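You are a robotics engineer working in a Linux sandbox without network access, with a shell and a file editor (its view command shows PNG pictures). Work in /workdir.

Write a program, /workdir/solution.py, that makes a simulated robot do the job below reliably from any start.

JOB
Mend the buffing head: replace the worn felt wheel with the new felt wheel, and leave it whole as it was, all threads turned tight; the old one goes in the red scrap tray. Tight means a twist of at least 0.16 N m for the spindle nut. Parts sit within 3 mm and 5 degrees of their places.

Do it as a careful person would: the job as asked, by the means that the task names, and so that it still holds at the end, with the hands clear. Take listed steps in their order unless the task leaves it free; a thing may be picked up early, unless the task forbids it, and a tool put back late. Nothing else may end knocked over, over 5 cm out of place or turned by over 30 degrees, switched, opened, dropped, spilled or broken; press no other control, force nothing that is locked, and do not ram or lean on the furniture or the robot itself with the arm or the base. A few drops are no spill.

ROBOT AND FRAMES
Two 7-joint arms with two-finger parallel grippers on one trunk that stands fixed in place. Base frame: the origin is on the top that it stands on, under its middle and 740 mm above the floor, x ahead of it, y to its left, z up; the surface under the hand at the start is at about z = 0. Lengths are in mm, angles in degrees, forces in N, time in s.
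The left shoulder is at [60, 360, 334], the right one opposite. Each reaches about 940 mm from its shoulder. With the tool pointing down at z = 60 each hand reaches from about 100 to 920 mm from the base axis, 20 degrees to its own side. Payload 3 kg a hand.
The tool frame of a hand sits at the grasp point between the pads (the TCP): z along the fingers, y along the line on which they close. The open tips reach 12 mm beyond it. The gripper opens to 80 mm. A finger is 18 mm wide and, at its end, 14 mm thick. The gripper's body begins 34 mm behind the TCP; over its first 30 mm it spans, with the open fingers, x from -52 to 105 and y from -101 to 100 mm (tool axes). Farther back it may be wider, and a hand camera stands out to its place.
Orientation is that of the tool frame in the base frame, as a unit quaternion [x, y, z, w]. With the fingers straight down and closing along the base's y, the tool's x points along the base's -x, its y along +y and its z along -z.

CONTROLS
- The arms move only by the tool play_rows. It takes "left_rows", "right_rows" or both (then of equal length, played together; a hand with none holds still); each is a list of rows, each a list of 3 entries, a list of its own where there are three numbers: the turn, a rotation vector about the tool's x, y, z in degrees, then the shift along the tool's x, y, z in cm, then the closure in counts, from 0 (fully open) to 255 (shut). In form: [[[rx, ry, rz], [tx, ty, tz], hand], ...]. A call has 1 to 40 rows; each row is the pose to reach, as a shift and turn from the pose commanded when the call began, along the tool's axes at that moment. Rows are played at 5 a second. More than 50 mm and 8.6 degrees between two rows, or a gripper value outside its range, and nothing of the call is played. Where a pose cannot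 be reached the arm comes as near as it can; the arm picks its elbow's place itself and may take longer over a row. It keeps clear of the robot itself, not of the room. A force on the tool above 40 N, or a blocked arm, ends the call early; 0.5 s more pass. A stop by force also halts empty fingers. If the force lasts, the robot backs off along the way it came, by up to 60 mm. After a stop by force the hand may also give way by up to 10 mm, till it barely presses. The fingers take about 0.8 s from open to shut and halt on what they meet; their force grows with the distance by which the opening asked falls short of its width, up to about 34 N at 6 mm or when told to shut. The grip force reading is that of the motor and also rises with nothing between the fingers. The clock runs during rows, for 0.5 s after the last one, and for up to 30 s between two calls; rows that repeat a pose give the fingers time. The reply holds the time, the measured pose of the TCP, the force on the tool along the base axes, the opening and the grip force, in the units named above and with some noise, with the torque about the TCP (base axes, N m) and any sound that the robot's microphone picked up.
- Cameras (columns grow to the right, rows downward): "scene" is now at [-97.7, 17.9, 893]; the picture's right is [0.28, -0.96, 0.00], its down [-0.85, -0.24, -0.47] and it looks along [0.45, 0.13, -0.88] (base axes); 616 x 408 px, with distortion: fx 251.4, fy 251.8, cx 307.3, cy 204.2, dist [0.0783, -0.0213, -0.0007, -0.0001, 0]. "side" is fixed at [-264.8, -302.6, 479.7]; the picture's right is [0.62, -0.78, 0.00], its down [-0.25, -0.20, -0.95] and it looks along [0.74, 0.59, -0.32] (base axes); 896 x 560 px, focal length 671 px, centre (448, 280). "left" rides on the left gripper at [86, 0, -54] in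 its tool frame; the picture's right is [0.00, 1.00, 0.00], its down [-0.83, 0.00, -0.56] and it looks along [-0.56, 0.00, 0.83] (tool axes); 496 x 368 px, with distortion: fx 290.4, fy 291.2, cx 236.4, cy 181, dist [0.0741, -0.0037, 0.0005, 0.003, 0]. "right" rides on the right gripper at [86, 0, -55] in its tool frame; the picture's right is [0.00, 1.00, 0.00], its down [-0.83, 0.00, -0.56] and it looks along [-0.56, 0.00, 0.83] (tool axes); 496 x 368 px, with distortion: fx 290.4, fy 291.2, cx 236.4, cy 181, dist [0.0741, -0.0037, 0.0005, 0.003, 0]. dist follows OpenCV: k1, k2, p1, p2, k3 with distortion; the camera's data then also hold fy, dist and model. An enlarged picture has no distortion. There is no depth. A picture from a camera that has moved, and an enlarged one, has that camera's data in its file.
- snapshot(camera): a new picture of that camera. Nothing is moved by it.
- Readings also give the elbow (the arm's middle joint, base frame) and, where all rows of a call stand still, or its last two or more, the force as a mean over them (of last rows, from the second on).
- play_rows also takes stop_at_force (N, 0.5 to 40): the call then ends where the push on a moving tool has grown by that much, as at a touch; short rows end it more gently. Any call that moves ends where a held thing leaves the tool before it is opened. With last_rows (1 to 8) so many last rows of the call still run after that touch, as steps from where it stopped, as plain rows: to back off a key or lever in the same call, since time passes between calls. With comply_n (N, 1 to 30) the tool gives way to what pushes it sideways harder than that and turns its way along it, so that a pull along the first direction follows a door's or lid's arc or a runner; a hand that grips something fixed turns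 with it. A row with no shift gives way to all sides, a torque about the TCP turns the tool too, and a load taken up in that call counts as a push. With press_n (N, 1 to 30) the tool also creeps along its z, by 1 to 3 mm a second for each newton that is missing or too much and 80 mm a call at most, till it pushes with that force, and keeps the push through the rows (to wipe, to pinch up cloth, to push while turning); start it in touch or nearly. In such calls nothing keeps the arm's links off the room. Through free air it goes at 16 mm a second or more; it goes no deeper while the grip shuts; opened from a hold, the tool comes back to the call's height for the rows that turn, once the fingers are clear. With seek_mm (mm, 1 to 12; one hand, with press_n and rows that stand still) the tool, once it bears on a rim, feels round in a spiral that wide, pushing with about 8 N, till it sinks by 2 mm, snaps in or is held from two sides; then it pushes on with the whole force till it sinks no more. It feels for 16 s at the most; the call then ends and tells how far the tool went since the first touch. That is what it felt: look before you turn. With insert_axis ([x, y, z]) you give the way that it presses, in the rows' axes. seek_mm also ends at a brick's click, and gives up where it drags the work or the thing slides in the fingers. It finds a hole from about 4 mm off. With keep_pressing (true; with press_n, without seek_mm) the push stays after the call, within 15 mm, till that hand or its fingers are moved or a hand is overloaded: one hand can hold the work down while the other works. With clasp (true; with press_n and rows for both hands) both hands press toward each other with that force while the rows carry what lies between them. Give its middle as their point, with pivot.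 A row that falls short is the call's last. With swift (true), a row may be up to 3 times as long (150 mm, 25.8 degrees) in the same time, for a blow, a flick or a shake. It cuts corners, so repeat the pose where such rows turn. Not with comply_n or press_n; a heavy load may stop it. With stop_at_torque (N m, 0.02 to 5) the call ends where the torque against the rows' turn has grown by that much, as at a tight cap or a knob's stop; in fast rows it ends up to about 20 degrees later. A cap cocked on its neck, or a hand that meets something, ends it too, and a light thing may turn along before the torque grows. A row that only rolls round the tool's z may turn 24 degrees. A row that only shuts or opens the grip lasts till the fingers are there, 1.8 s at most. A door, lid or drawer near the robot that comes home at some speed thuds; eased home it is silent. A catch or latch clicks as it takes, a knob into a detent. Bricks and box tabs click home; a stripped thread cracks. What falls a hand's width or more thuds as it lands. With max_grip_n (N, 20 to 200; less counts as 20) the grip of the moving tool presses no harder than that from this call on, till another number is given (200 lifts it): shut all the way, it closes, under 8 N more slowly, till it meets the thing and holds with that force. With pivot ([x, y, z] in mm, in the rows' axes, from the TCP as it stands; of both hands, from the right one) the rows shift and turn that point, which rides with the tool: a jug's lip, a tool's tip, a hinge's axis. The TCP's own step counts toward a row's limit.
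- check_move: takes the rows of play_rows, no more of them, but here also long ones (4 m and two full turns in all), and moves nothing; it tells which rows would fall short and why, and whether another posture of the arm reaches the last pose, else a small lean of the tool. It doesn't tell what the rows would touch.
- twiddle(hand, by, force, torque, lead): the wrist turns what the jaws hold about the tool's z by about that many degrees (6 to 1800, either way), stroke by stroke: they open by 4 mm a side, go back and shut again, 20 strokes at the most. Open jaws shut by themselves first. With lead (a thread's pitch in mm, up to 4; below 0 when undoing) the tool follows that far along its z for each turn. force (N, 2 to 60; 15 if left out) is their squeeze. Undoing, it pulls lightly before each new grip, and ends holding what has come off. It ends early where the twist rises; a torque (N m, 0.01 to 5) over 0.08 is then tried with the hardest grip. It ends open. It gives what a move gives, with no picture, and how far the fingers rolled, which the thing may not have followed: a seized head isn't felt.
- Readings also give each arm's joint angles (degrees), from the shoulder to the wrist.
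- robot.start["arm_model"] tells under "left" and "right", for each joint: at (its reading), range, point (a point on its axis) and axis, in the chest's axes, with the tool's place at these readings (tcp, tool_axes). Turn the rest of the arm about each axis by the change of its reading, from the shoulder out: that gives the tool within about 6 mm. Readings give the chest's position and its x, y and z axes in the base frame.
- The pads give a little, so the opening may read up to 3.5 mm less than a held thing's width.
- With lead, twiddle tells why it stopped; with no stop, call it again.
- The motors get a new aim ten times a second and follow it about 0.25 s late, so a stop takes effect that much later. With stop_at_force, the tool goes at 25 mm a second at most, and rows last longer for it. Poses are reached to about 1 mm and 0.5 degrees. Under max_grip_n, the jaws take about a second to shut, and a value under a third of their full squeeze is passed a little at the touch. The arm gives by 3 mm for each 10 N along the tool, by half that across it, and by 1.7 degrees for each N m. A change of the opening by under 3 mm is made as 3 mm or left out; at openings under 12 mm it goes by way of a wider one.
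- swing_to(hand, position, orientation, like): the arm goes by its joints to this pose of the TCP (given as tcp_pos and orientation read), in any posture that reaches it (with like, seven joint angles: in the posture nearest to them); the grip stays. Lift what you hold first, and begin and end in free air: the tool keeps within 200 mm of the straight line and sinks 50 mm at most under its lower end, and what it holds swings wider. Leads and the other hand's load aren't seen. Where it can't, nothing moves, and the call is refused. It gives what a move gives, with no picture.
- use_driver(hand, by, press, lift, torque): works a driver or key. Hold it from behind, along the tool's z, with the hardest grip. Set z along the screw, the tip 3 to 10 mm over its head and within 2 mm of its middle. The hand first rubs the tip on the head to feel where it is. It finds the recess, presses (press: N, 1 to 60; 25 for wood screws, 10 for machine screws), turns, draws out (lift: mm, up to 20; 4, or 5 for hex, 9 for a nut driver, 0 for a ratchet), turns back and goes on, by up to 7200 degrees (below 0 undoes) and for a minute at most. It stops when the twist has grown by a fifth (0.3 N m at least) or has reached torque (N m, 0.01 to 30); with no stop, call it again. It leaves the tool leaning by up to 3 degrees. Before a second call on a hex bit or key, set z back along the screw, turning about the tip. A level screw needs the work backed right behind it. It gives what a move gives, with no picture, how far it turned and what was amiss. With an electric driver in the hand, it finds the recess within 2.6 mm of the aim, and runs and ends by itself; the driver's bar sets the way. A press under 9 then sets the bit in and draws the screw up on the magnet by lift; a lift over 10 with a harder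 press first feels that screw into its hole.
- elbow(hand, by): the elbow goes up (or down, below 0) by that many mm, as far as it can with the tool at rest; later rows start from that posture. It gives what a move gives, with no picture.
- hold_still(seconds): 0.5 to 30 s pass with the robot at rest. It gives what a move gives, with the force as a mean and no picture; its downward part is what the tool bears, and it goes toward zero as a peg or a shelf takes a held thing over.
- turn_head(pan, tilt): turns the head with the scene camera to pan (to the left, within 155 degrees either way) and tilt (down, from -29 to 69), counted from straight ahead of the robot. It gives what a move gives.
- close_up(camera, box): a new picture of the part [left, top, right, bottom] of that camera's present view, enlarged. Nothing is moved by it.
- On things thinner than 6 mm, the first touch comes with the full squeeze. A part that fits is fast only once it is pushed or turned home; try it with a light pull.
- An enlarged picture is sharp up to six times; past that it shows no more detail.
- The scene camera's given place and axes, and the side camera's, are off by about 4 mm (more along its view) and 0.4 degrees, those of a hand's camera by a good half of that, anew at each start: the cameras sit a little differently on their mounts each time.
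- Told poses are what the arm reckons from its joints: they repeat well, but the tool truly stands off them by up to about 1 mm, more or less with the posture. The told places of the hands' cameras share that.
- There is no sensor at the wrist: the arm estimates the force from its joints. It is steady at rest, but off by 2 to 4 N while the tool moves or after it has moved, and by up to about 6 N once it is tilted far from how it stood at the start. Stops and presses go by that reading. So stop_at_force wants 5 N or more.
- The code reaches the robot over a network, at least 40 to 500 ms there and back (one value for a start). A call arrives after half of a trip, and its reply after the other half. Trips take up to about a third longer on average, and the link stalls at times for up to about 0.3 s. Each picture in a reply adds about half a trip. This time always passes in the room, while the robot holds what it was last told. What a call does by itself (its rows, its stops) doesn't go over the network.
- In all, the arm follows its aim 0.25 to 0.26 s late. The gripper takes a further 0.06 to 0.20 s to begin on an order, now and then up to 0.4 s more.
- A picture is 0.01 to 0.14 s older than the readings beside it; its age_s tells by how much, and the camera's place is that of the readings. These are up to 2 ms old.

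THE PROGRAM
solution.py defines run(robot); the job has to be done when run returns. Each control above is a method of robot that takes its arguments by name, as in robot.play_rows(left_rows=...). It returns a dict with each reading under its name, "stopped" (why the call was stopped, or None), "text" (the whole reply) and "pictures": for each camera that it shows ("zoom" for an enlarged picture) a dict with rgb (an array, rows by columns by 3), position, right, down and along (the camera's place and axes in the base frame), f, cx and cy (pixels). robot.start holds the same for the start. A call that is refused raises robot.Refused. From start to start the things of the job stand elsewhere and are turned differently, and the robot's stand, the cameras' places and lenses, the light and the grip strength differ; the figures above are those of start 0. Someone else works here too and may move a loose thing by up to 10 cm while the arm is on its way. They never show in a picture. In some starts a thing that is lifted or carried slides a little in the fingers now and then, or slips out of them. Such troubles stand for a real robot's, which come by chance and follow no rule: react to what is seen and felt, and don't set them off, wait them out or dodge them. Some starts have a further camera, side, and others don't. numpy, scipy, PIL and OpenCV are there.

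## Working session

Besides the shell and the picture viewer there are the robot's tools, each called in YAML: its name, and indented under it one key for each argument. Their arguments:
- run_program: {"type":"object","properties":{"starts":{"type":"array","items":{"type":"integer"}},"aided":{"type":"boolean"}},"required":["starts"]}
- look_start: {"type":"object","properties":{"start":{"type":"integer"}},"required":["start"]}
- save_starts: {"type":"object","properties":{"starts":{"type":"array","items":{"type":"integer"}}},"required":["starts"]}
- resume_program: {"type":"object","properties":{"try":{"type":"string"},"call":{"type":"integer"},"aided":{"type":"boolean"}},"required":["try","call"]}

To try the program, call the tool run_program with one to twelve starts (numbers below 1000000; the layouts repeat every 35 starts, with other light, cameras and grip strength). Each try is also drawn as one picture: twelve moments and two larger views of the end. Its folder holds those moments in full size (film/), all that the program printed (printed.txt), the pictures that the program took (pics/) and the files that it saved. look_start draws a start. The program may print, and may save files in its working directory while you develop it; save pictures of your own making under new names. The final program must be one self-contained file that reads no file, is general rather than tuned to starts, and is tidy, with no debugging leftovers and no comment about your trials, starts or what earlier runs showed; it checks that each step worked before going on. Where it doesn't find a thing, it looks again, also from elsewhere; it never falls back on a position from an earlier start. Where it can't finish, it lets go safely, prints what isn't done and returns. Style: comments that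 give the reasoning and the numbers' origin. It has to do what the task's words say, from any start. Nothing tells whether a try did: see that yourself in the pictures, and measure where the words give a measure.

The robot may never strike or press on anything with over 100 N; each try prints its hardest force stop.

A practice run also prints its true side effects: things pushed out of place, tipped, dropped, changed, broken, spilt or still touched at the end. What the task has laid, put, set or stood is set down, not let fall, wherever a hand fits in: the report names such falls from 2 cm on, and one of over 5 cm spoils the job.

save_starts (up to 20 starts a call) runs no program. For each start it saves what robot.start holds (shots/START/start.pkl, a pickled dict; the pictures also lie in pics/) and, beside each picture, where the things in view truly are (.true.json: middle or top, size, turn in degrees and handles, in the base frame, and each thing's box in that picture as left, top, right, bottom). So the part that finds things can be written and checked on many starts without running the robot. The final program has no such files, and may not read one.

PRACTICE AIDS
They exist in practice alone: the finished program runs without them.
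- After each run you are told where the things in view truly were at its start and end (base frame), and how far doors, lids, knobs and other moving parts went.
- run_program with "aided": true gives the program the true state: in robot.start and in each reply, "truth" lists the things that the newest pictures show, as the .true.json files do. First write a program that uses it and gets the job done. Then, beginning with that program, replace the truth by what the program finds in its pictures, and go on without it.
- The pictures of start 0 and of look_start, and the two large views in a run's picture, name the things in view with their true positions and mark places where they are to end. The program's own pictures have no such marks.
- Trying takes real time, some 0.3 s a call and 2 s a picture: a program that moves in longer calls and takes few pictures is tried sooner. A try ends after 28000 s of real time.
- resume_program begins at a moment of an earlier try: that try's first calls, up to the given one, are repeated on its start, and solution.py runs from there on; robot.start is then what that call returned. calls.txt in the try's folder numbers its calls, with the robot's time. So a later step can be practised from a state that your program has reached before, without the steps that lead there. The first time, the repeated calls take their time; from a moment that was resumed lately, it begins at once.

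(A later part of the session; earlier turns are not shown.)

run_program:
  starts: [30077,24885,23620,26183,33977,35278,31375,32679]
  aided: true

```text
start 30077: the program ran to its end; ended at 819 s after 262 calls; force stops 1, the hardest at 40 N; side effects: none; picture: runs/026_start30077/film.png
truly, at the start (base frame, mm): new felt wheel middle [358.0, 83.0, 10.0], turned -39.0 degrees; spacer collar middle [365.0, 210.0, 126.0], turned -90.0 degrees; cotton mop middle [365.0, 210.0, 143.0], turned -90.0 degrees; clamping flange middle [365.0, 210.0, 157.0], turned -90.0 degrees; spindle nut middle [365.0, 210.0, 169.0], turned -90.0 degrees; worn felt wheel middle [365.0, 210.0, 108.0], turned -90.0 degrees; red scrap tray top [337.0, 400.0, 4.0], turned -68.0 degrees; buffing head leaflet middle [572.0, 255.0, 133.0], turned -83.0 degrees
truly, at the end (base frame, mm): new felt wheel middle [365.0, 210.0, 108.0], turned -36.0 degrees; spacer collar middle [365.0, 210.0, 126.0], turned -89.0 degrees; cotton mop middle [365.0, 210.0, 143.0], turned -89.0 degrees; clamping flange middle [365.0, 210.0, 157.0], turned -90.0 degrees; spindle nut middle [365.0, 210.0, 169.0], turned 159.0 degrees; worn felt wheel middle [348.0, 403.0, 14.0], turned -40.0 degrees; red scrap tray top [337.0, 400.0, 4.0], turned -68.0 degrees; sunglasses leaflet middle [629.0, -480.0, 133.0], turned -90.0 degrees; red scrap tray middle [337.0, 400.0, 15.0], turned -68.0 degrees; buffing head leaflet middle [572.0, 255.0, 133.0], turned -83.0 degrees; lens rest middle [355.0, -680.0, 12.0], turned -90.0 degrees; black sunglass front middle [355.0, -265.0, 24.0], turned -90.0 degrees; brown sunglass front middle [429.0, -265.0, 24.0], turned -90.0 degrees
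The new wheel is on, the nut is tight and the worn wheel lies in the tray.
TQ nut [159.0]
TQ tighten -2:0.35 -5:0.29 -8:0.60 -10:0.98 -13:0.75 -16:0.68 -20:0.60 -23:0.62 -26:0.30 -29:0.51 grip 40.5 nut [159.0]
TQ big None 970.0 6 ['t: 811.4', 'stops so far: 1, the hardest at 40 N', 'fingers rolled: 970.0', 'strokes: 6'] [159.0]
END t=818 calls=262

start 24885: the program ran to its end; ended at 835 s after 256 calls; force stops 0; side effects: none; picture: runs/026_start24885/film.png
truly, at the start (base frame, mm): new felt wheel middle [278.0, 64.0, 10.0], turned 58.0 degrees; spacer collar middle [365.0, 210.0, 126.0], turned -90.0 degrees; cotton mop middle [365.0, 210.0, 143.0], turned -90.0 degrees; clamping flange middle [365.0, 210.0, 157.0], turned -90.0 degrees; spindle nut middle [365.0, 210.0, 169.0], turned -90.0 degrees; worn felt wheel middle [365.0, 210.0, 108.0], turned -90.0 degrees; red scrap tray top [309.0, 380.0, 4.0], turned -57.0 degrees; red scrap tray middle [309.0, 380.0, 15.0], turned -57.0 degrees; buffing head leaflet middle [586.0, 186.0, 133.0], turned -100.0 degrees
truly, at the end (base frame, mm): new felt wheel middle [365.0, 210.0, 108.0], turned 85.0 degrees; spacer collar middle [365.0, 210.0, 126.0], turned -96.0 degrees; cotton mop middle [365.0, 210.0, 143.0], turned -90.0 degrees; clamping flange middle [365.0, 210.0, 157.0], turned -75.0 degrees; spindle nut middle [365.0, 210.0, 169.0], turned 173.0 degrees; worn felt wheel middle [310.0, 381.0, 14.0], turned -29.0 degrees; red scrap tray top [309.0, 380.0, 4.0], turned -57.0 degrees; sunglasses leaflet middle [629.0, -480.0, 133.0], turned -90.0 degrees; red scrap tray middle [309.0, 380.0, 15.0], turned -57.0 degrees; lens rest middle [355.0, -680.0, 12.0], turned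 -90.0 degrees; black sunglass front middle [355.0, -265.0, 24.0], turned -90.0 degrees; brown sunglass front middle [429.0, -265.0, 24.0], turned -90.0 degrees; red sunglass front middle [282.0, -265.0, 24.0], turned -90.0 degrees
The new wheel is on, the nut is tight and the worn wheel lies in the tray.
TQ nut [173.0]
TQ tighten -2:0.47 -5:0.33 -8:0.41 -11:0.25 -15:0.18 -18:0.03 -21:-0.01 -23:0.44 -26:0.43 -29:0.52 grip 39.6 nut [173.0]
TQ big None 970.0 6 ['t: 827.6', 'fingers rolled: 970.0', 'strokes: 6'] [173.0]
END t=835 calls=256

start 23620: the program ran to its end; ended at 848 s after 271 calls; force stops 0; side effects: none; picture: runs/026_start23620/film.png
truly, at the start (base frame, mm): new felt wheel middle [206.0, 114.0, 10.0], turned -112.0 degrees; spacer collar middle [365.0, 260.0, 126.0], turned -90.0 degrees; cotton mop middle [365.0, 260.0, 143.0], turned -90.0 degrees; clamping flange middle [365.0, 260.0, 157.0], turned -90.0 degrees; spindle nut middle [365.0, 260.0, 169.0], turned -90.0 degrees; worn felt wheel middle [365.0, 260.0, 108.0], turned -90.0 degrees; red scrap tray top [304.0, 471.0, 4.0], turned -124.0 degrees; buffing head leaflet middle [557.0, 231.0, 133.0], turned -103.0 degrees; red scrap tray middle [304.0, 471.0, 15.0], turned -124.0 degrees
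truly, at the end (base frame, mm): new felt wheel middle [365.0, 260.0, 108.0], turned -71.0 degrees; spacer collar middle [365.0, 260.0, 126.0], turned -124.0 degrees; cotton mop middle [365.0, 260.0, 143.0], turned -91.0 degrees; clamping flange middle [365.0, 260.0, 157.0], turned -91.0 degrees; spindle nut middle [365.0, 260.0, 169.0], turned 160.0 degrees; worn felt wheel middle [314.0, 464.0, 14.0], turned -94.0 degrees; red scrap tray top [304.0, 471.0, 4.0], turned -124.0 degrees; sunglasses leaflet middle [629.0, -430.0, 133.0], turned -90.0 degrees; red scrap tray middle [304.0, 471.0, 15.0], turned -124.0 degrees; lens rest middle [355.0, -630.0, 12.0], turned -90.0 degrees; buffing head leaflet middle [557.0, 231.0, 133.0], turned -103.0 degrees; black right-hand plug-in temple middle [436.0, -788.0, 79.0], turned -90.0 degrees
The new wheel is on, the nut is tight and the worn wheel lies in the tray.
TQ nut [160.0]
TQ tighten -2:0.30 -6:0.16 -8:0.52 -11:0.68 -14:0.67 -17:0.47 -20:0.46 -23:0.42 -26:0.37 -29:0.39 grip 36.8 nut [159.0]
TQ big None 970.0 6 ['t: 840.2', 'fingers rolled: 970.0', 'strokes: 6'] [160.0]
END t=848 calls=271

start 26183: the program ran to its end; ended at 863 s after 292 calls; force stops 0; side effects: none; picture: runs/026_start26183/film.png
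truly, at the start (base frame, mm): new felt wheel middle [221.0, 169.0, 10.0], turned 82.0 degrees; spacer collar middle [365.0, 210.0, 126.0], turned -90.0 degrees; cotton mop middle [365.0, 210.0, 143.0], turned -90.0 degrees; clamping flange middle [365.0, 210.0, 157.0], turned -90.0 degrees; spindle nut middle [365.0, 210.0, 169.0], turned -90.0 degrees; worn felt wheel middle [365.0, 210.0, 108.0], turned -90.0 degrees; red scrap tray top [357.0, 416.0, 4.0], turned -66.0 degrees; red scrap tray middle [357.0, 416.0, 15.0], turned -66.0 degrees; buffing head leaflet middle [597.0, 219.0, 133.0], turned -94.0 degrees
truly, at the end (base frame, mm): 
spindle nut: it has left the jaws; trying again
spindle nut: it has left the jaws; trying again
spindle nut: it has left the jaws; trying again
The new wheel is on, the nut is tight and the worn wheel lies in the tray.
TQ nut []
TQ tighten -2:0.30 -5:0.68 -8:0.58 -11:0.58 -14:0.52 -17:0.44 -20:0.41 -24:0.36 -27:0.30 -29:0.47 grip 35.4 nut [136.0]
TQ big None 970.0 6 ['t: 855.8', 'fingers rolled: 970.0', 'strokes: 6'] []
END t=863 calls=292

start 33977: the program ran to its end; ended at 809 s after 258 calls; force stops 0; side effects: none; picture: runs/026_start33977/film.png
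truly, at the start (base frame, mm): new felt wheel middle [318.0, 17.0, 10.0], turned -48.0 degrees; spacer collar middle [365.0, 210.0, 126.0], turned -90.0 degrees; cotton mop middle [365.0, 210.0, 143.0], turned -90.0 degrees; clamping flange middle [365.0, 210.0, 157.0], turned -90.0 degrees; spindle nut middle [365.0, 210.0, 169.0], turned -90.0 degrees; worn felt wheel middle [365.0, 210.0, 108.0], turned -90.0 degrees; red scrap tray top [275.0, 353.0, 4.0], turned -70.0 degrees; buffing head leaflet middle [593.0, 241.0, 133.0], turned -83.0 degrees; red scrap tray middle [275.0, 353.0, 15.0], turned -70.0 degrees
truly, at the end (base frame, mm): new felt wheel middle [365.0, 210.0, 108.0], turned -21.0 degrees; spacer collar middle [365.0, 210.0, 126.0], turned -95.0 degrees; cotton mop middle [365.0, 210.0, 143.0], turned -103.0 degrees; clamping flange middle [365.0, 210.0, 157.0], turned -90.0 degrees; spindle nut middle [365.0, 210.0, 169.0], turned 157.0 degrees; worn felt wheel middle [286.0, 357.0, 14.0], turned -35.0 degrees; red scrap tray top [275.0, 353.0, 4.0], turned -70.0 degrees; sunglasses leaflet middle [629.0, -480.0, 133.0], turned -90.0 degrees; red scrap tray middle [275.0, 353.0, 15.0], turned -70.0 degrees; lens rest middle [355.0, -680.0, 12.0], turned -90.0 degrees; black sunglass front middle [355.0, -265.0, 24.0], turned -90.0 degrees; brown sunglass front middle [429.0, -265.0, 24.0], turned -90.0 degrees; buffing head leaflet middle [593.0, 241.0, 133.0], turned -83.0 degrees
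The new wheel is on, the nut is tight and the worn wheel lies in the tray.
TQ nut [157.0]
TQ tighten -3:0.38 -6:0.27 -9:0.38 -11:0.67 -14:0.85 -17:0.66 -20:0.63 -23:0.60 -26:0.49 -29:0.44 grip 40.2 nut [157.0]
TQ big None 970.0 6 ['t: 802.4', 'fingers rolled: 970.0', 'strokes: 6'] [157.0]
END t=809 calls=258

start 35278: the program ran to its end; ended at 897 s after 254 calls; force stops 0; side effects: none; picture: runs/026_start35278/film.png
truly, at the start (base frame, mm): new felt wheel middle [355.0, 36.0, 10.0], turned -63.0 degrees; spacer collar middle [365.0, 210.0, 126.0], turned -90.0 degrees; cotton mop middle [365.0, 210.0, 143.0], turned -90.0 degrees; clamping flange middle [365.0, 210.0, 157.0], turned -90.0 degrees; spindle nut middle [365.0, 210.0, 169.0], turned -90.0 degrees; worn felt wheel middle [365.0, 210.0, 108.0], turned -90.0 degrees; red scrap tray top [278.0, 381.0, 4.0], turned -126.0 degrees; buffing head leaflet middle [613.0, 133.0, 133.0], turned -95.0 degrees; red scrap tray middle [278.0, 381.0, 15.0], turned -126.0 degrees
truly, at the end (base frame, mm): new felt wheel middle [365.0, 210.0, 108.0], turned 19.0 degrees; spacer collar middle [365.0, 210.0, 126.0], turned -92.0 degrees; cotton mop middle [365.0, 210.0, 143.0], turned -90.0 degrees; clamping flange middle [365.0, 210.0, 157.0], turned -91.0 degrees; spindle nut middle [365.0, 210.0, 169.0], turned 167.0 degrees; worn felt wheel middle [288.0, 375.0, 14.0], turned -90.0 degrees; red scrap tray top [278.0, 381.0, 4.0], turned -126.0 degrees; sunglasses leaflet middle [629.0, -480.0, 133.0], turned -90.0 degrees; red scrap tray middle [278.0, 381.0, 15.0], turned -126.0 degrees; lens rest middle [355.0, -680.0, 12.0], turned -90.0 degrees; black sunglass front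 middle [355.0, -265.0, 24.0], turned -90.0 degrees; brown sunglass front middle [429.0, -265.0, 24.0], turned -90.0 degrees
The new wheel is on, the nut is tight and the worn wheel lies in the tray.
TQ nut [167.0]
TQ tighten -2:0.52 -5:0.75 -8:0.50 -11:0.38 -14:0.34 -17:0.29 -20:0.24 -24:0.23 -27:0.05 -29:0.38 grip 36.6 nut [167.0]
TQ big None 970.0 6 ['t: 887.4', 'fingers rolled: 970.0', 'strokes: 6'] [167.0]
END t=896 calls=254

start 31375: the program ran to its end; ended at 882 s after 254 calls; force stops 0; side effects: none; picture: runs/026_start31375/film.png
truly, at the start (base frame, mm): new felt wheel middle [301.0, 86.0, 10.0], turned -136.0 degrees; spacer collar middle [365.0, 210.0, 126.0], turned -90.0 degrees; cotton mop middle [365.0, 210.0, 143.0], turned -90.0 degrees; clamping flange middle [365.0, 210.0, 157.0], turned -90.0 degrees; spindle nut middle [365.0, 210.0, 169.0], turned -90.0 degrees; worn felt wheel middle [365.0, 210.0, 108.0], turned -90.0 degrees; red scrap tray top [364.0, 399.0, 4.0], turned -105.0 degrees; buffing head leaflet middle [601.0, 292.0, 133.0], turned -83.0 degrees; red scrap tray middle [364.0, 399.0, 15.0], turned -105.0 degrees
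truly, at the end (base frame, mm): new felt wheel middle [365.0, 210.0, 108.0], turned -79.0 degrees; spacer collar middle [365.0, 210.0, 126.0], turned -90.0 degrees; cotton mop middle [365.0, 210.0, 143.0], turned -103.0 degrees; clamping flange middle [365.0, 210.0, 157.0], turned -91.0 degrees; spindle nut middle [365.0, 210.0, 169.0], turned 171.0 degrees; worn felt wheel middle [374.0, 396.0, 14.0], turned -72.0 degrees; red scrap tray top [364.0, 399.0, 4.0], turned -105.0 degrees; sunglasses leaflet middle [629.0, -480.0, 133.0], turned -90.0 degrees; red scrap tray middle [364.0, 399.0, 15.0], turned -105.0 degrees; buffing head leaflet middle [601.0, 292.0, 133.0], turned -83.0 degrees; lens rest middle [355.0, -680.0, 12.0], turned -90.0 degrees; black sunglass front middle [355.0, -265.0, 24.0], turned -90.0 degrees; brown sunglass front middle [429.0, -265.0, 24.0], turned -90.0 degrees
The new wheel is on, the nut is tight and the worn wheel lies in the tray.
TQ nut [171.0]
TQ tighten -2:0.38 -5:0.36 -8:0.34 -11:0.24 -14:0.14 -18:0.12 -21:0.10 -24:0.00 -26:0.30 -29:0.39 grip 33.6 nut [171.0]
TQ big None 970.0 6 ['t: 873.2', 'fingers rolled: 970.0', 'strokes: 6'] [171.0]
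END t=882 calls=254

start 32679: the program ran to its end; ended at 801 s after 254 calls; force stops 0; side effects: none; picture: runs/026_start32679/film.png
truly, at the start (base frame, mm): new felt wheel middle [263.0, 58.0, 10.0], turned -138.0 degrees; spacer collar middle [365.0, 210.0, 126.0], turned -90.0 degrees; cotton mop middle [365.0, 210.0, 143.0], turned -90.0 degrees; clamping flange middle [365.0, 210.0, 157.0], turned -90.0 degrees; spindle nut middle [365.0, 210.0, 169.0], turned -90.0 degrees; worn felt wheel middle [365.0, 210.0, 108.0], turned -90.0 degrees; red scrap tray top [287.0, 384.0, 4.0], turned -115.0 degrees; buffing head leaflet middle [558.0, 291.0, 133.0], turned -78.0 degrees
truly, at the end (base frame, mm): new felt wheel middle [365.0, 210.0, 108.0], turned -109.0 degrees; spacer collar middle [365.0, 210.0, 126.0], turned -91.0 degrees; cotton mop middle [365.0, 210.0, 143.0], turned -1.0 degrees; clamping flange middle [365.0, 210.0, 157.0], turned -90.0 degrees; spindle nut middle [365.0, 210.0, 169.0], turned 155.0 degrees; worn felt wheel middle [296.0, 382.0, 14.0], turned -74.0 degrees; red scrap tray top [287.0, 384.0, 4.0], turned -115.0 degrees; sunglasses leaflet middle [629.0, -480.0, 133.0], turned -90.0 degrees; buffing head leaflet middle [558.0, 291.0, 133.0], turned -78.0 degrees; red scrap tray middle [287.0, 384.0, 15.0], turned -115.0 degrees; lens rest middle [355.0, -680.0, 12.0], turned -90.0 degrees; black sunglass front middle [355.0, -265.0, 24.0], turned -90.0 degrees; brown sunglass front middle [429.0, -265.0, 24.0], turned -90.0 degrees
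The new wheel is on, the nut is tight and the worn wheel lies in the tray.
TQ nut [155.0]
TQ tighten -2:0.25 -6:-0.13 -9:-0.01 -11:0.42 -13:0.67 -17:0.45 -20:0.33 -23:0.32 -26:0.24 -29:0.24 grip 39.8 nut [155.0]
TQ big None 970.0 6 ['t: 794.0', 'fingers rolled: 970.0', 'strokes: 6'] [155.0]
END t=801 calls=254
```

```bash
cd /workdir && grep -n -B10 -A6 'passed its limit' runs/026_start30077/log.txt | cut -c1-230; echo; grep -h "torque': 0.45" runs/026_*/log.txt | grep -v "None" | cut -c1-200; echo; grep -n -B22 -A10 'left the jaws' runs/026_start26183/log.txt | grep -v 'row 1$' | cut -c1-200 | head -150
```

```text
71-   #63 grip w 57.3 F [-1.1, 0.6, -1.2] tcp [365.1, 209.5, 147.8]
72-#63 t=279 slide [205.0, 3]
73-   #64   r move [365.1, 209.5, 206.0] -> err [-0.2, -0.5, 0.6] yaw 61.8 lean 0.5 F [-1.0, 1.9, -2.4] w 57.3  
74-#64 t=284 park ['mop', 0, 'right', 0]
75-   #65 choose ['right', 0, 77.6] -> [[252.0, 12.0, 0.0], 62.71]
76-   #66   r move [364.9, 209.0, 215.0] -> err [-0.4, 0.0, 0.1] yaw 61.8 lean 0.3 F [-1.1, 1.8, -0.8] w 57.3  [54, 24, 8, 104, -4, 53, 3]
77-   #67   r move [252.0, 12.0, 215.0] -> err [-0.4, -0.8, -0.5] yaw 62.8 lean -0.3 F [-1.2, 2.1, -2.0] w 57.3  [52, -12, 11, 151, 4, 40, -3]
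78-   #68 look: tray [[335.3, 399.1], 111.8] {'new': [357.7, 81.9, 0.0], 'nut': [226.3, 152.2, 0.0], 'flange': [441.7, -12.1, 0.0]}
79-#68 t=288 set_down ['mop', [252.0, 12.0, 0.0], 0]
80-   #69   r move [252.0, 12.0, 59.0] -> err [0.0, 0.3, 0.0] yaw 62.7 lean -0.0 F [-2.8, 1.2, 0.7] w 57.3  
81:      #70 STOP stopped in row 17 (right hand): the force on the tool passed its limit at 40 N (the readings are from after the stop); the commanded pose is now the m
82-   #70   r move [252.0, 12.0, 9.0] -> err [0.3, -0.5, 4.9] yaw 62.7 lean 0.5 F [-1.1, 1.7, 0.0] w 57.3 SHORT 
83-   #72   r move [252.3, 11.6, 215.0] -> err [-0.6, -0.6, 0.5] yaw 62.7 lean 0.3 F [-1.4, 2.2, -0.5] w 71.3  
84-   #73 look: tray [[335.3, 399.1], 111.8] {'new': [357.8, 82.4, 0.0], 'nut': [227.0, 153.5, 0.0], 'flange': [441.9, -12.2, 0.0], 'mop': [252.2, 11.8, 0.0]}
85-#73 t=298 take_off ['collar']
86-   #74   r move [390.1, -489.9, 400.0] -> err [0.7, 0.3, 0.6] yaw 0.1 lean -0.0 F [-2.1, 0.7, -0.1] w 71.3  [10, -41, -25, 143, -16, 76, -6]
87-   #75 choose ['left', 38.0, 76] -> [[365.0, 209.2, 98.0], -26.33]

   #235 twiddle {'by': 1800, 'lead': 1.25, 'torque': 0.45} {'stopped': 'the twist at the wrist rose to the torque asked for', 't': 733.9, 'fingers rolled': 154.0, 'strokes': 4} tcp [364.9, 259.8, 175.
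   #222 twiddle {'by': 1800, 'lead': 1.25, 'torque': 0.45} {'stopped': 'the twist at the wrist rose to the torque asked for', 't': 723.7, 'fingers rolled': 175.0, 'strokes': 4} tcp [365.2, 209.7, 176.
   #256 twiddle {'by': 1800, 'lead': 1.25, 'torque': 0.45} {'stopped': 'the twist at the wrist rose to the torque asked for', 't': 749.9, 'fingers rolled': 213.0, 'strokes': 7} tcp [365.2, 209.9, 176.
   #228 twiddle {'by': 1800, 'lead': 1.25, 'torque': 0.45} {'stopped': 'the twist at the wrist rose to the torque asked for', 't': 710.7, 'fingers rolled': 154.0, 'strokes': 4} tcp [365.1, 209.9, 176.
   #220 twiddle {'by': 1800, 'lead': 1.25, 'torque': 0.45} {'stopped': 'the twist at the wrist rose to the torque asked for', 't': 762.9, 'fingers rolled': 154.0, 'strokes': 4} tcp [366.0, 209.6, 177.
   #220 twiddle {'by': 1800, 'lead': 1.25, 'torque': 0.45} {'stopped': 'the twist at the wrist rose to the torque asked for', 't': 693.0, 'fingers rolled': 172.0, 'strokes': 4} tcp [364.9, 210.7, 175.
   #222 twiddle {'by': 1800, 'lead': 1.25, 'torque': 0.45} {'stopped': 'the twist at the wrist rose to the torque asked for', 't': 698.7, 'fingers rolled': 221.0, 'strokes': 5} tcp [365.0, 210.0, 175.
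   #220 twiddle {'by': 1800, 'lead': 1.25, 'torque': 0.45} {'stopped': 'the twist at the wrist rose to the torque asked for', 't': 774.5, 'fingers rolled': 154.0, 'strokes': 4} tcp [365.4, 209.8, 176.

20-   #17   r move [365.1, 208.6, 215.0] -> err [0.4, -0.2, 0.3] yaw 61.8 lean -0.3 F [-1.3, 0.2, 0.9] w 48.2  [52, 24, 11, 104, -5, 52, 3]
21-   #19 FIT nut dof1 from [365.1, 208.6, 184.8] -> [365.1, 208.6, 180.1] pitch 0.0 contrast 0.53 shows True | truth ([365.0, 210.0, 172.0], 0)
22-   #20   r move [365.1, 208.6, 199.1] -> err [0.1, -0.3, -0.3] yaw 61.8 lean 0.1 F [1.3, -0.5, 2.7] w 51.2  
23-   #21   r move [365.1, 208.6, 179.1] -> err [0.2, 0.1, 0.1] yaw 62.0 lean 0.1 F [0.1, -2.4, 0.3] w 51.2  
24-   #22 twiddle {'by': -1800, 'lead': -1.25} {'stopped': None, 't': 180.2, 'fingers rolled': -940.0, 'strokes': 6} tcp [365.1, 210.8, 182.2] w 48.2 J [15, 41, 54, 103, -40, 57, -196]
25-   #23   r move [365.1, 210.8, 215.0] -> err [-0.1, -0.3, 0.3] yaw 282.1 lean 0.2 F [1.0, -0.7, 0.5] w 48.2  [14, 39, 57, 102, -37, 61, -198]
27-   #25   r move [365.1, 208.6, 215.0] -> err [-0.3, -0.2, 0.3] yaw 62.0 lean -0.0 F [-0.4, -0.7, 1.6] w 48.2  [59, 24, 3, 104, -2, 52, 1]
28-   #27 FIT nut dof1 from [365.1, 208.6, 184.8] -> [365.1, 208.6, 183.7] pitch 0.0 contrast 0.52 shows True | truth ([365.0, 210.0, 176.0], 0)
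29-   #28   r move [365.1, 208.6, 202.7] -> err [0.0, 0.3, -0.2] yaw 61.8 lean -0.1 F [-0.5, 1.1, 2.5] w 51.2  
30-   #29   r move [365.1, 208.6, 182.7] -> err [-0.1, 0.0, -0.2] yaw 61.8 lean -0.1 F [-1.3, 0.6, 1.9] w 51.2  
31-      #30 STOP it has come off its thread and is still held
32-   #30 twiddle {'by': -1800, 'lead': -1.25} {'stopped': 'it has come off its thread and is still held', 't': 216.9, 'fingers rolled': -400.0, 'strokes': 3} tcp [364.6, 210.0, 189.1] w 30.7 J [22, 3
33-#30 t=217 slide [205.0, 3]
34-   #31   r move [364.6, 210.0, 206.0] -> err [0.6, -0.1, -0.2] yaw 282.3 lean 0.0 F [0.8, 0.3, 0.2] w 30.4  
35-#31 t=219 park ['nut', 0, 'right', 0]
36-   #32 choose ['right', 0, 51.6] -> [[372.0, 60.0, 0.0], 53.39]
38-   #34   r move [365.2, 209.9, 215.0] -> err [-0.2, 0.1, -0.5] yaw 282.3 lean 0.0 F [-0.9, -1.9, -0.9] w 30.4  [26, 30, 41, 103, -24, 56, -206]
40-      #36 STOP stopped in row 28 (right hand): the held thing left the tool; the commanded pose is now the measured one
41-      #36 TEXT heard: thud
42:spindle nut: it has left the jaws; trying again
43-#36 t=229 free_hand ['nut']
44-   #38   r move [371.0, 83.3, 215.0] -> err [0.0, 0.0, -0.1] yaw 88.4 lean -0.1 F [0.4, -0.7, 1.6] w 51.5  
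45-   #39 look: tray [[356.4, 418.9], 113.75] {'new': [223.0, 166.8, 0.0], 'nut': [367.3, 81.8, 0.0]}
46-#39 t=231 take_off ['nut']
47-#39 t=231 search ['nut']
48-   #40 look: tray [[356.4, 418.9], 113.75] {'new': [223.1, 166.6, 0.0], 'nut': [367.3, 81.8, 0.0]}
49-   #40 STRAY nut 0.95 at [367.9, 84.0, 7.5] axis [0.0, 0.0, 1.0] free True | truth ([366.0, 84.0, 8.0], 180)
50-#40 t=231 look_from ['right', [406.3, 81.8]]
51-   #41   r move [406.3, 81.8, 330.0] -> err [0.2, 0.3, 0.2] yaw -0.0 lean 34.8 F [1.4, 0.1, 0.4] w 51.5  [38, 18, 6, 95, 22, 93, 41]
52-   #42 look: tray [[356.4, 418.9], 113.75] {'new': [218.6, 168.0, 0.0], 'nut': [364.2, 83.8, 0.0]}
--
223-   #184 FIT flange dof3 from [366.1, 208.5, 209.7] -> [366.4, 208.5, 208.5] pitch -0.8 contrast 0.64 shows True | truth ([366.0, 209.0, 204.0], 0)
224-   #185   r move [364.7, 208.6, 201.7] -> err [0.1, -0.1, 0.8] yaw 61.8 lean -0.2 F [-2.1, 0.1, 1.6] w 38.3  
225-   #186   r move [364.7, 208.6, 195.7] -> err [-0.1, -0.2, -0.6] yaw 62.2 lean -0.2 F [0.3, -0.9, 1.2] w 38.3  
226-#186 t=481 slide [166.2, 3.0]
227-   #187   r move [364.6, 208.4, 165.2] -> err [0.2, 0.4, 1.3] yaw 62.3 lean 0.1 F [1.5, 0.4, 3.3] w 38.3  
228-   #189   r move [364.8, 209.0, 215.0] -> err [-0.8, -0.7, 0.3] yaw 62.3 lean 0.1 F [-0.8, 0.3, -0.9] w 54.5  [41, 25, 23, 104, -12, 54, 7]
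229-   #190   r move [365.1, 208.6, 215.0] -> err [0.1, -0.2, 0.0] yaw 61.8 lean -0.2 F [-0.9, -0.3, 0.4] w 54.5  [41, 25, 23, 104, -12, 53, 8]
230-   #192 FIT flange dof1 from [365.1, 208.6, 174.2] -> [365.1, 208.6, 160.9] pitch 0.0 contrast 0.63 shows True | truth ([365.0, 210.0, 157.0], 0)
231-#192 t=488 put_on ['nut']
232-#192 t=488 fetch ['nut', 'right', 0]
233-   #193 choose ['right', 0, 51.6] -> [[364.0, 81.0, 0.0], 85.41]
234-#193 t=488 pick ['nut', [364.0, 81.0, 0.0], 85.41, 0]
235-   #195   r move [364.0, 81.0, 215.0] -> err [0.0, -0.4, 0.0] yaw 85.5 lean -0.0 F [0.2, -1.7, 2.0] w 51.5  [28, 8, 27, 129, -5, 45, -26]
236-   #196 look: tray [[356.7, 416.0], 113.96] {'nut': [367.3, 81.9, 0.0], 'worn': [367.2, 419.1, 4.0]}
237-   #197   r move [367.3, 81.9, 54.0] -> err [-0.3, 0.3, -0.3] yaw 85.3 lean 0.2 F [0.0, -1.1, 1.8] w 51.5  
238-   #198 FIT nut dof2 from [367.3, 81.9, 15.0] -> [366.5, 82.8, 15.0] pitch 0.0 contrast 0.66 shows True | truth ([366.0, 84.0, 8.0], 180)
239-#198 t=494 grab ['nut', [366.5, 82.8, 0.0], 85.41, 0]
240-   #199   r move [366.5, 82.8, 34.0] -> err [0.4, 0.2, 0.7] yaw 85.2 lean -0.3 F [-0.7, -0.6, 1.4] w 51.5  
241-   #200   r move [366.5, 82.8, 14.0] -> err [-0.2, -0.2, 0.0] yaw 85.4 lean 0.2 F [-1.9, -2.1, 1.0] w 51.5  
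242-   #201 grip w 30.4 F [-1.9, -0.2, 2.2] tcp [366.4, 82.6, 14.0]
243-      #202 STOP stopped in row 9 (right hand): the held thing left the tool; the commanded pose is now the measured one
244-      #202 TEXT heard: thud
245:spindle nut: it has left the jaws; trying again
246-#202 t=502 free_hand ['nut']
247-   #204   r move [366.4, 82.7, 215.1] -> err [0.0, 0.0, 0.0] yaw 85.6 lean 0.1 F [0.9, -0.5, 0.3] w 51.8  
248-   #205 look: tray [[356.7, 416.0], 113.96] {'worn': [367.2, 419.1, 4.0], 'nut': [368.0, 81.7, 0.0]}
249-#205 t=504 put_on ['nut']
250-#205 t=504 fetch ['nut', 'right', 0]
251-#205 t=504 search ['nut']
252-   #206 look: tray [[356.7, 416.0], 113.96] {'worn': [367.2, 419.1, 4.0], 'nut': [368.3, 82.0, 0.0]}
253-   #206 STRAY nut 0.94 at [368.2, 84.4, 7.5] axis [0.0, 0.0, 1.0] free True | truth ([367.0, 84.0, 8.0], 180)
254-#206 t=504 look_from ['right', [407.3, 82.0]]
255-   #207   r move [407.3, 82.0, 330.0] -> err [1.1, -0.1, -0.1] yaw -0.3 lean 35.4 F [-1.5, 1.0, 0.3] w 51.8  [28, 19, 18, 94, 19, 93, 43]
256-   #208 look: tray [[356.7, 416.0], 113.96] {'worn': [367.2, 419.1, 4.0], 'nut': [365.5, 84.0, 0.0]}
257-   #209 STRAY nut 1.02 at [365.9, 84.1, 7.5] axis [0.0, 0.0, 1.0] free True | truth ([367.0, 84.0, 8.0], 180)
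258-   #210 choose ['right', 0, 51.6] -> [[365.9, 84.1, 0.0], 85.43]
259-#210 t=509 pick ['nut', [365.9, 84.1, 0.0], 85.43, 0]
260-   #212   r move [365.9, 84.1, 215.0] -> err [-0.8, -0.2, 0.1] yaw 85.8 lean 0.3 F [0.7, -0.4, 0.7] w 51.8  [30, 8, 26, 128, -6, 45, -26]
261-   #213 look: tray [[356.7, 416.0], 113.96] {'worn': [367.2, 419.1, 4.0], 'nut': [368.2, 82.2, 0.0]}
262-   #214   r move [368.2, 82.2, 54.0] -> err [-0.5, -0.1, 0.0] yaw 85.2 lean -0.1 F [0.5, -2.0, 3.1] w 51.8  
263-   #215 FIT nut dof2 from [368.2, 82.2, 15.0] -> [367.8, 83.5, 15.0] pitch 0.0 contrast 0.66 shows True | truth ([367.0, 84.0, 8.0], 180)
264-#215 t=518 grab ['nut', [367.8, 83.5, 0.0], 85.43, 0]
265-   #216   r move [367.8, 83.5, 34.0] -> err [-0.3, 0.0, 0.0] yaw 85.1 lean 0.1 F [-0.5, 0.0, 4.0] w 51.8  
266-   #217   r move [367.8, 83.5, 14.0] -> err [-0.1, -0.1, 0.0] yaw 85.7 lean 0.1 F [-1.7, -0.7, 3.9] w 51.8  
267-   #218 grip w 30.4 F [-1.4, -0.6, 4.3] tcp [367.7, 83.4, 14.1]
268-      #219 STOP stopped in row 7 (right hand): the held thing left the tool; the commanded pose is now the measured one
269:spindle nut: it has left the jaws; trying again
270-#219 t=524 free_hand ['nut']
271-   #221   r move [367.5, 83.0, 215.0] -> err [-0.1, -0.4, 0.5] yaw 85.5 lean -0.0 F [-1.8, 1.3, 0.3] w 51.8  
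272-   #222 look: tray [[356.7, 416.0], 113.96] {'worn': [367.2, 419.1, 4.0], 'nut': [368.0, 83.3, 0.0]}
273-#222 t=527 put_on ['nut']
274-#222 t=527 fetch ['nut', 'right', 0]
275-#222 t=527 search ['nut']
276-   #223 look: tray [[356.7, 416.0], 113.96] {'worn': [367.2, 419.1, 4.0], 'nut': [368.2, 83.3, 0.0]}
277-   #223 STRAY nut 0.94 at [368.3, 85.7, 7.5] axis [0.0, 0.0, 1.0] free True | truth ([367.0, 85.0, 8.0], 180)
278-#223 t=527 look_from ['right', [407.2, 83.3]]
279-   #224   r move [407.2, 83.3, 330.0] -> err [0.7, 0.2, -0.1] yaw 0.0 lean 34.9 F [1.5, 0.3, -1.6] w 51.8  [27, 19, 19, 94, 18, 93, 43]
```

View /workdir/runs/026_start26183/film.png

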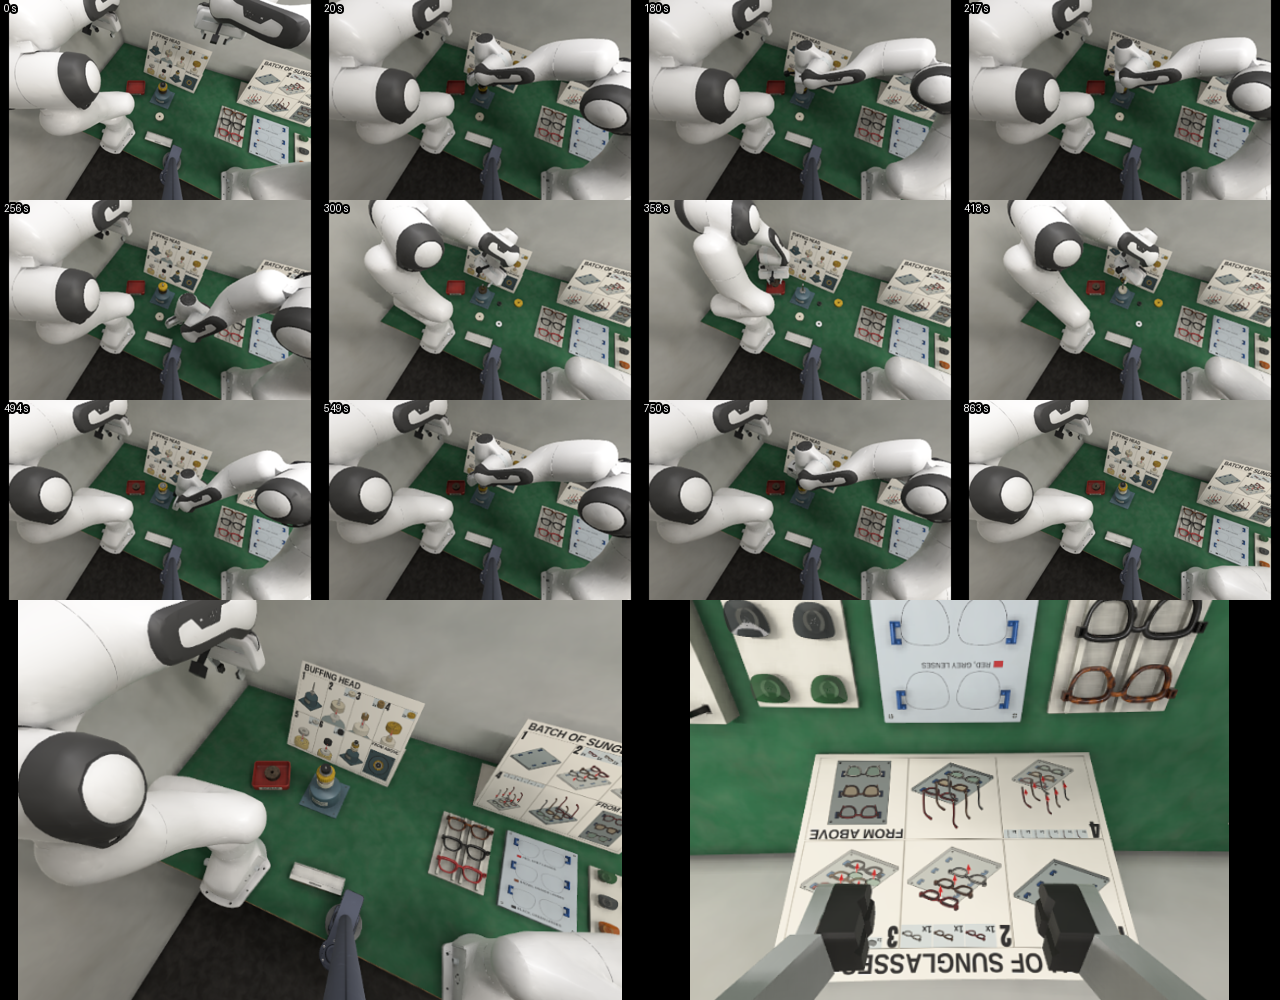

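```bash
cd /workdir && tail -48 runs/026_start26183/log.txt | grep -v 'row 1$' | cut -c1-220; ls runs/026_start26183/film; ls runs/026_start26183/pics | tail -12
```

```text
   #239   r move [364.3, 208.4, 203.5] -> err [0.6, -0.2, -0.2] yaw 61.8 lean 0.1 F [-0.7, -2.1, 2.8] w 30.4  
   #240   r move [364.3, 208.4, 197.5] -> err [-0.4, -0.0, -0.3] yaw 61.8 lean -0.1 F [-0.3, -0.5, 1.3] w 30.4  
#240 t=552 slide [186.48, 3.0]
      #241 STOP stopped in row 4 (right hand): the force on the tool changed by as much as was asked; the commanded pose now lies on the row's line, as far along as t
   #241   r move [363.9, 208.4, 185.5] -> err [0.8, 0.5, 0.5] yaw 61.8 lean -0.1 F [-1.0, -1.1, 3.0] w 30.4 SHORT 
#241 t=553 tighten []
   #242 twiddle {'by': 1800, 'lead': 1.25, 'torque': 0.45} {'stopped': None, 't': 618.0, 'fingers rolled': 1000.0, 'strokes': 7} tcp [365.4, 209.9, 182.4] w 47.5 J [56, 27, 6, 104, -4, 49, 103]
   #243   r move [365.4, 209.9, 215.0] -> err [-0.2, -0.1, -0.3] yaw -38.8 lean -0.3 F [1.5, -0.9, 1.9] w 47.5  [56, 24, 6, 103, -4, 53, 103]
   #244   r move [365.1, 208.6, 215.0] -> err [0.5, -0.1, 0.3] yaw 62.0 lean -0.1 F [1.0, -0.4, -0.6] w 47.5  [42, 25, 22, 104, -12, 53, 7]
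   #246 FIT nut dof1 from [365.1, 208.6, 184.8] -> [365.1, 208.6, 180.9] pitch 0.0 contrast 0.53 shows True | truth 
   #247   r move [365.1, 208.6, 199.9] -> err [0.0, -0.1, 0.1] yaw 61.8 lean -0.1 F [-1.0, 0.7, 1.2] w 51.5  
   #248   r move [365.1, 208.6, 179.9] -> err [-0.5, -0.3, 0.1] yaw 61.8 lean 0.3 F [0.7, -0.2, 1.0] w 51.5  
   #249 twiddle {'by': 1800, 'lead': 1.25, 'torque': 0.45} {'stopped': None, 't': 693.0, 'fingers rolled': 1000.0, 'strokes': 7} tcp [364.8, 210.0, 177.8] w 47.9 J [57, 27, 6, 105, -3, 48, 102]
   #250   r move [364.8, 210.0, 215.0] -> err [0.2, 0.0, -0.6] yaw -38.4 lean 0.2 F [-0.4, 0.6, -0.3] w 47.9  [56, 24, 6, 103, -2, 53, 102]
   #251   r move [365.1, 208.6, 215.0] -> err [-0.3, -0.3, 0.1] yaw 61.7 lean -0.2 F [-0.1, 0.4, 1.6] w 47.9  [43, 25, 21, 104, -11, 53, 7]
   #253 FIT nut dof1 from [365.1, 208.6, 184.8] -> [365.1, 208.6, 177.6] pitch 0.0 contrast 0.57 shows True | truth 
   #254   r move [365.1, 208.6, 196.6] -> err [-0.2, -0.1, 0.2] yaw 61.7 lean -0.1 F [0.7, -1.7, 1.4] w 51.2  
   #255   r move [365.1, 208.6, 176.6] -> err [0.3, 0.5, 0.2] yaw 62.3 lean -0.1 F [0.5, -0.7, 1.3] w 51.2  
      #256 STOP the twist at the wrist rose to the torque asked for
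   #256 twiddle {'by': 1800, 'lead': 1.25, 'torque': 0.45} {'stopped': 'the twist at the wrist rose to the torque asked for', 't': 749.9, 'fingers rolled': 213.0, 'strokes': 7} tcp [365.2, 209.9, 176.8] w 48.2 J [26, 34,
   #257   r move [365.2, 209.9, 215.0] -> err [-0.3, 0.1, 0.1] yaw 172.2 lean 0.0 F [0.5, 0.2, -1.0] w 48.2  [25, 31, 42, 103, -24, 56, -95]
   #259   r move [365.1, 208.6, 215.0] -> err [0.1, 0.0, 0.1] yaw 61.8 lean -0.2 F [-0.3, -1.4, -0.4] w 48.2  [72, 24, -12, 104, 6, 52, -4]
   #261 FIT nut dof1 from [365.1, 208.6, 184.8] -> [365.1, 208.6, 177.2] pitch 0.0 contrast 0.59 shows True | truth 
#261 t=757 put_in_tray ['worn']
#261 t=757 search ['worn']
   #262 look: tray [[356.7, 416.0], 113.96] {'worn': [366.9, 414.6, 4.0]}
   #262 STRAY worn 0.39 at [353.4, 414.5, 28.0] axis [1.0, 0.0, 0.0] free False | truth 
#262 t=757 look_from ['left', [405.9, 414.6]]
   #263   r move [389.8, -490.1, 400.0] -> err [3.2, 0.0, 3.1] yaw 0.5 lean -0.1 F [0.0, 0.8, 1.8] w 51.2  [29, -49, -38, 141, -28, 82, 6]
   #264   l move [405.9, 414.6, 330.0] -> err [-1.1, 1.8, -0.4] yaw -0.1 lean 34.7 F [0.4, 1.0, 0.1] w 43.6  [-1, -12, -5, 130, -5, 96, -5]
   #265 look: tray [[356.4, 417.8], 113.96] {'worn': [366.2, 421.0, 4.0]}
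   #266 STRAY worn 1.02 at [366.9, 421.3, 10.0] axis [0.0, 0.0, 1.0] free True | truth 
The new wheel is on, the nut is tight and the worn wheel lies in the tray.
   #267   l move [390.0, 489.9, 400.0] -> err [1.2, -1.2, 0.6] yaw -0.2 lean 0.3 F [0.6, -0.3, -1.8] w 43.6  [-6, -38, -12, 143, -8, 74, -14]
   #269   r move [365.1, 208.6, 215.0] -> err [2.0, 0.1, -0.6] yaw 61.6 lean 0.3 F [0.6, -1.4, 0.9] w 51.2  [32, 28, 33, 103, -18, 55, 12]
   #271 FIT nut dof1 from [365.1, 208.6, 184.8] -> [365.1, 208.6, 177.0] pitch 0.0 contrast 0.63 shows True | truth 
   #272   r move [365.1, 208.6, 196.0] -> err [0.5, 0.1, -0.4] yaw 62.3 lean -0.1 F [0.6, -1.5, 1.1] w 51.2  
   #273   r move [365.1, 208.6, 176.0] -> err [0.1, 0.3, 0.7] yaw 61.6 lean 0.4 F [-1.4, -0.1, 1.7] w 51.2  
   #275 grip w 30.4 F [0.0, -0.8, 3.0] tcp [364.9, 209.3, 176.9]
TQ nut []
TQ tighten -2:0.30 -5:0.68 -8:0.58 -11:0.58 -14:0.52 -17:0.44 -20:0.41 -24:0.36 -27:0.30 -29:0.47 grip 35.4 nut [136.0]
   #288 twiddle {'by': 1800, 'lead': 1.25, 'torque': 2.0} {'stopped': None, 't': 855.8, 'fingers rolled': 970.0, 'strokes': 6} tcp [366.2, 209.1, 177.0] w 46.9 J [55, 27, 8, 105, -4, 49, 100]
TQ big None 970.0 6 ['t: 855.8', 'fingers rolled: 970.0', 'strokes: 6'] []
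   #291   r move [366.2, 209.1, 215.0] -> err [0.1, 0.3, -0.6] yaw -36.3 lean 0.2 F [0.5, 1.4, 1.6] w 50.8  
   #292   r move [389.8, -490.1, 400.0] -> err [1.8, -0.6, -2.3] yaw -0.0 lean 0.1 F [-1.3, -1.4, 0.6] w 50.8  [24, -47, -36, 142, -25, 80, 2]
END t=863 calls=292
00_0s.png
01_20s.png
02_180s.png
03_217s.png
04_256s.png
05_300s.png
06_358s.png
07_418s.png
08_494s.png
09_549s.png
10_750s.png
11_863s.png
293_left.json
293_left.png
294_zoom.json
294_zoom.png
299_right.json
299_right.png
302_right.json
302_right.png
314_right.json
314_right.png
319_right.json
319_right.png
```

```bash
cd /workdir && ls runs/026_start26183/pics/*zoom.png runs/026_start33977/pics/*zoom.png; ls runs/026_start26183/pics/*right.png | tr '\n' ' '; cat m.py
```

```text
runs/026_start26183/pics/052_zoom.png
runs/026_start26183/pics/141_zoom.png
runs/026_start26183/pics/163_zoom.png
runs/026_start26183/pics/185_zoom.png
runs/026_start26183/pics/206_zoom.png
runs/026_start26183/pics/232_zoom.png
runs/026_start26183/pics/250_zoom.png
runs/026_start26183/pics/263_zoom.png
runs/026_start26183/pics/294_zoom.png
runs/026_start33977/pics/139_zoom.png
runs/026_start33977/pics/160_zoom.png
runs/026_start33977/pics/183_zoom.png
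runs/026_start33977/pics/206_zoom.png
runs/026_start33977/pics/227_zoom.png
runs/026_start33977/pics/258_zoom.png
runs/026_start26183/pics/000_right.png runs/026_start26183/pics/009_right.png runs/026_start26183/pics/014_right.png runs/026_start26183/pics/024_right.png runs/026_start26183/pics/034_right.png runs/026_start26183/pics/048_right.png runs/026_start26183/pics/049_right.png runs/026_start26183/pics/051_right.png runs/026_start26183/pics/056_right.png runs/026_start26183/pics/064_right.png runs/026_start26183/pics/070_right.png runs/026_start26183/pics/073_right.png runs/026_start26183/pics/082_right.png runs/026_start26183/pics/088_right.png runs/026_start26183/pics/176_right.png runs/026_start26183/pics/179_right.png runs/026_start26183/pics/193_right.png runs/026_start26183/pics/198_right.png runs/026_start26183/pics/200_right.png runs/026_start26183/pics/214_right.png runs/026_start26183/pics/218_right.png runs/026_start26183/pics/221_right.png runs/026_start26183/pics/228_right.png runs/026_start26183/pics/229_right.png runs/026_start26183/pics/231_right.png runs/026_start26183/pics/236_right.png runs/026_start26183/pics/238_right.png runs/026_start26183/pics/246_right.png runs/026_start26183/pics/247_right.png runs/026_start26183/pics/249_right.png runs/026_start26183/pics/254_right.png runs/026_start26183/pics/256_right.png runs/026_start26183/pics/272_right.png runs/026_start26183/pics/280_right.png runs/026_start26183/pics/289_right.png runs/026_start26183/pics/290_right.png runs/026_start26183/pics/299_right.png runs/026_start26183/pics/302_right.png runs/026_start26183/pics/314_right.png runs/026_start26183/pics/319_right.png import sys,cv2,numpy as np,os
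# m.py out cols width files...
out,cols,w=sys.argv[1],int(sys.argv[2]),int(sys.argv[3]); ims=[]
for f in sys.argv[4:]:
    im=cv2.imread(f); im=cv2.resize(im,(w,int(im.shape[0]*w/im.shape[1])),interpolation=cv2.INTER_AREA if w<im.shape[1] else cv2.INTER_CUBIC)
    cv2.putText(im,os.path.basename(f)[:-4],(4,16),0,0.5,(0,255,255),1); ims.append(im)
h=max(i.shape[0] for i in ims); ims=[np.pad(i,((0,h-i.shape[0]),(0,0),(0,0))) for i in ims]
while len(ims)%cols: ims.append(np.zeros_like(ims[0]))
cv2.imwrite(out,np.vstack([np.hstack(ims[i:i+cols]) for i in range(0,len(ims),cols)]))
```

```bash
cd /workdir && python - <<'EOF'
import cv2,numpy as np
def g(f,box=None,w=560):
    im=cv2.imread(f)
    if box: im=im[box[1]:box[3],box[0]:box[2]]
    im=cv2.resize(im,(w,w),interpolation=cv2.INTER_CUBIC); return (255*(im/255)**.5).astype(np.uint8)
a='runs/026_start26183/pics/'; b='runs/026_start33977/pics/'
cv2.imwrite('v/nutflip.png',np.vstack([np.hstack([g(b+'227_zoom.png'),g(a+'263_zoom.png')]),np.hstack([g(a+'014_right.png',(160,110,320,270)),g(a+'289_right.png',(160,110,320,270))])]))
EOF
```

```text
(no output)
```

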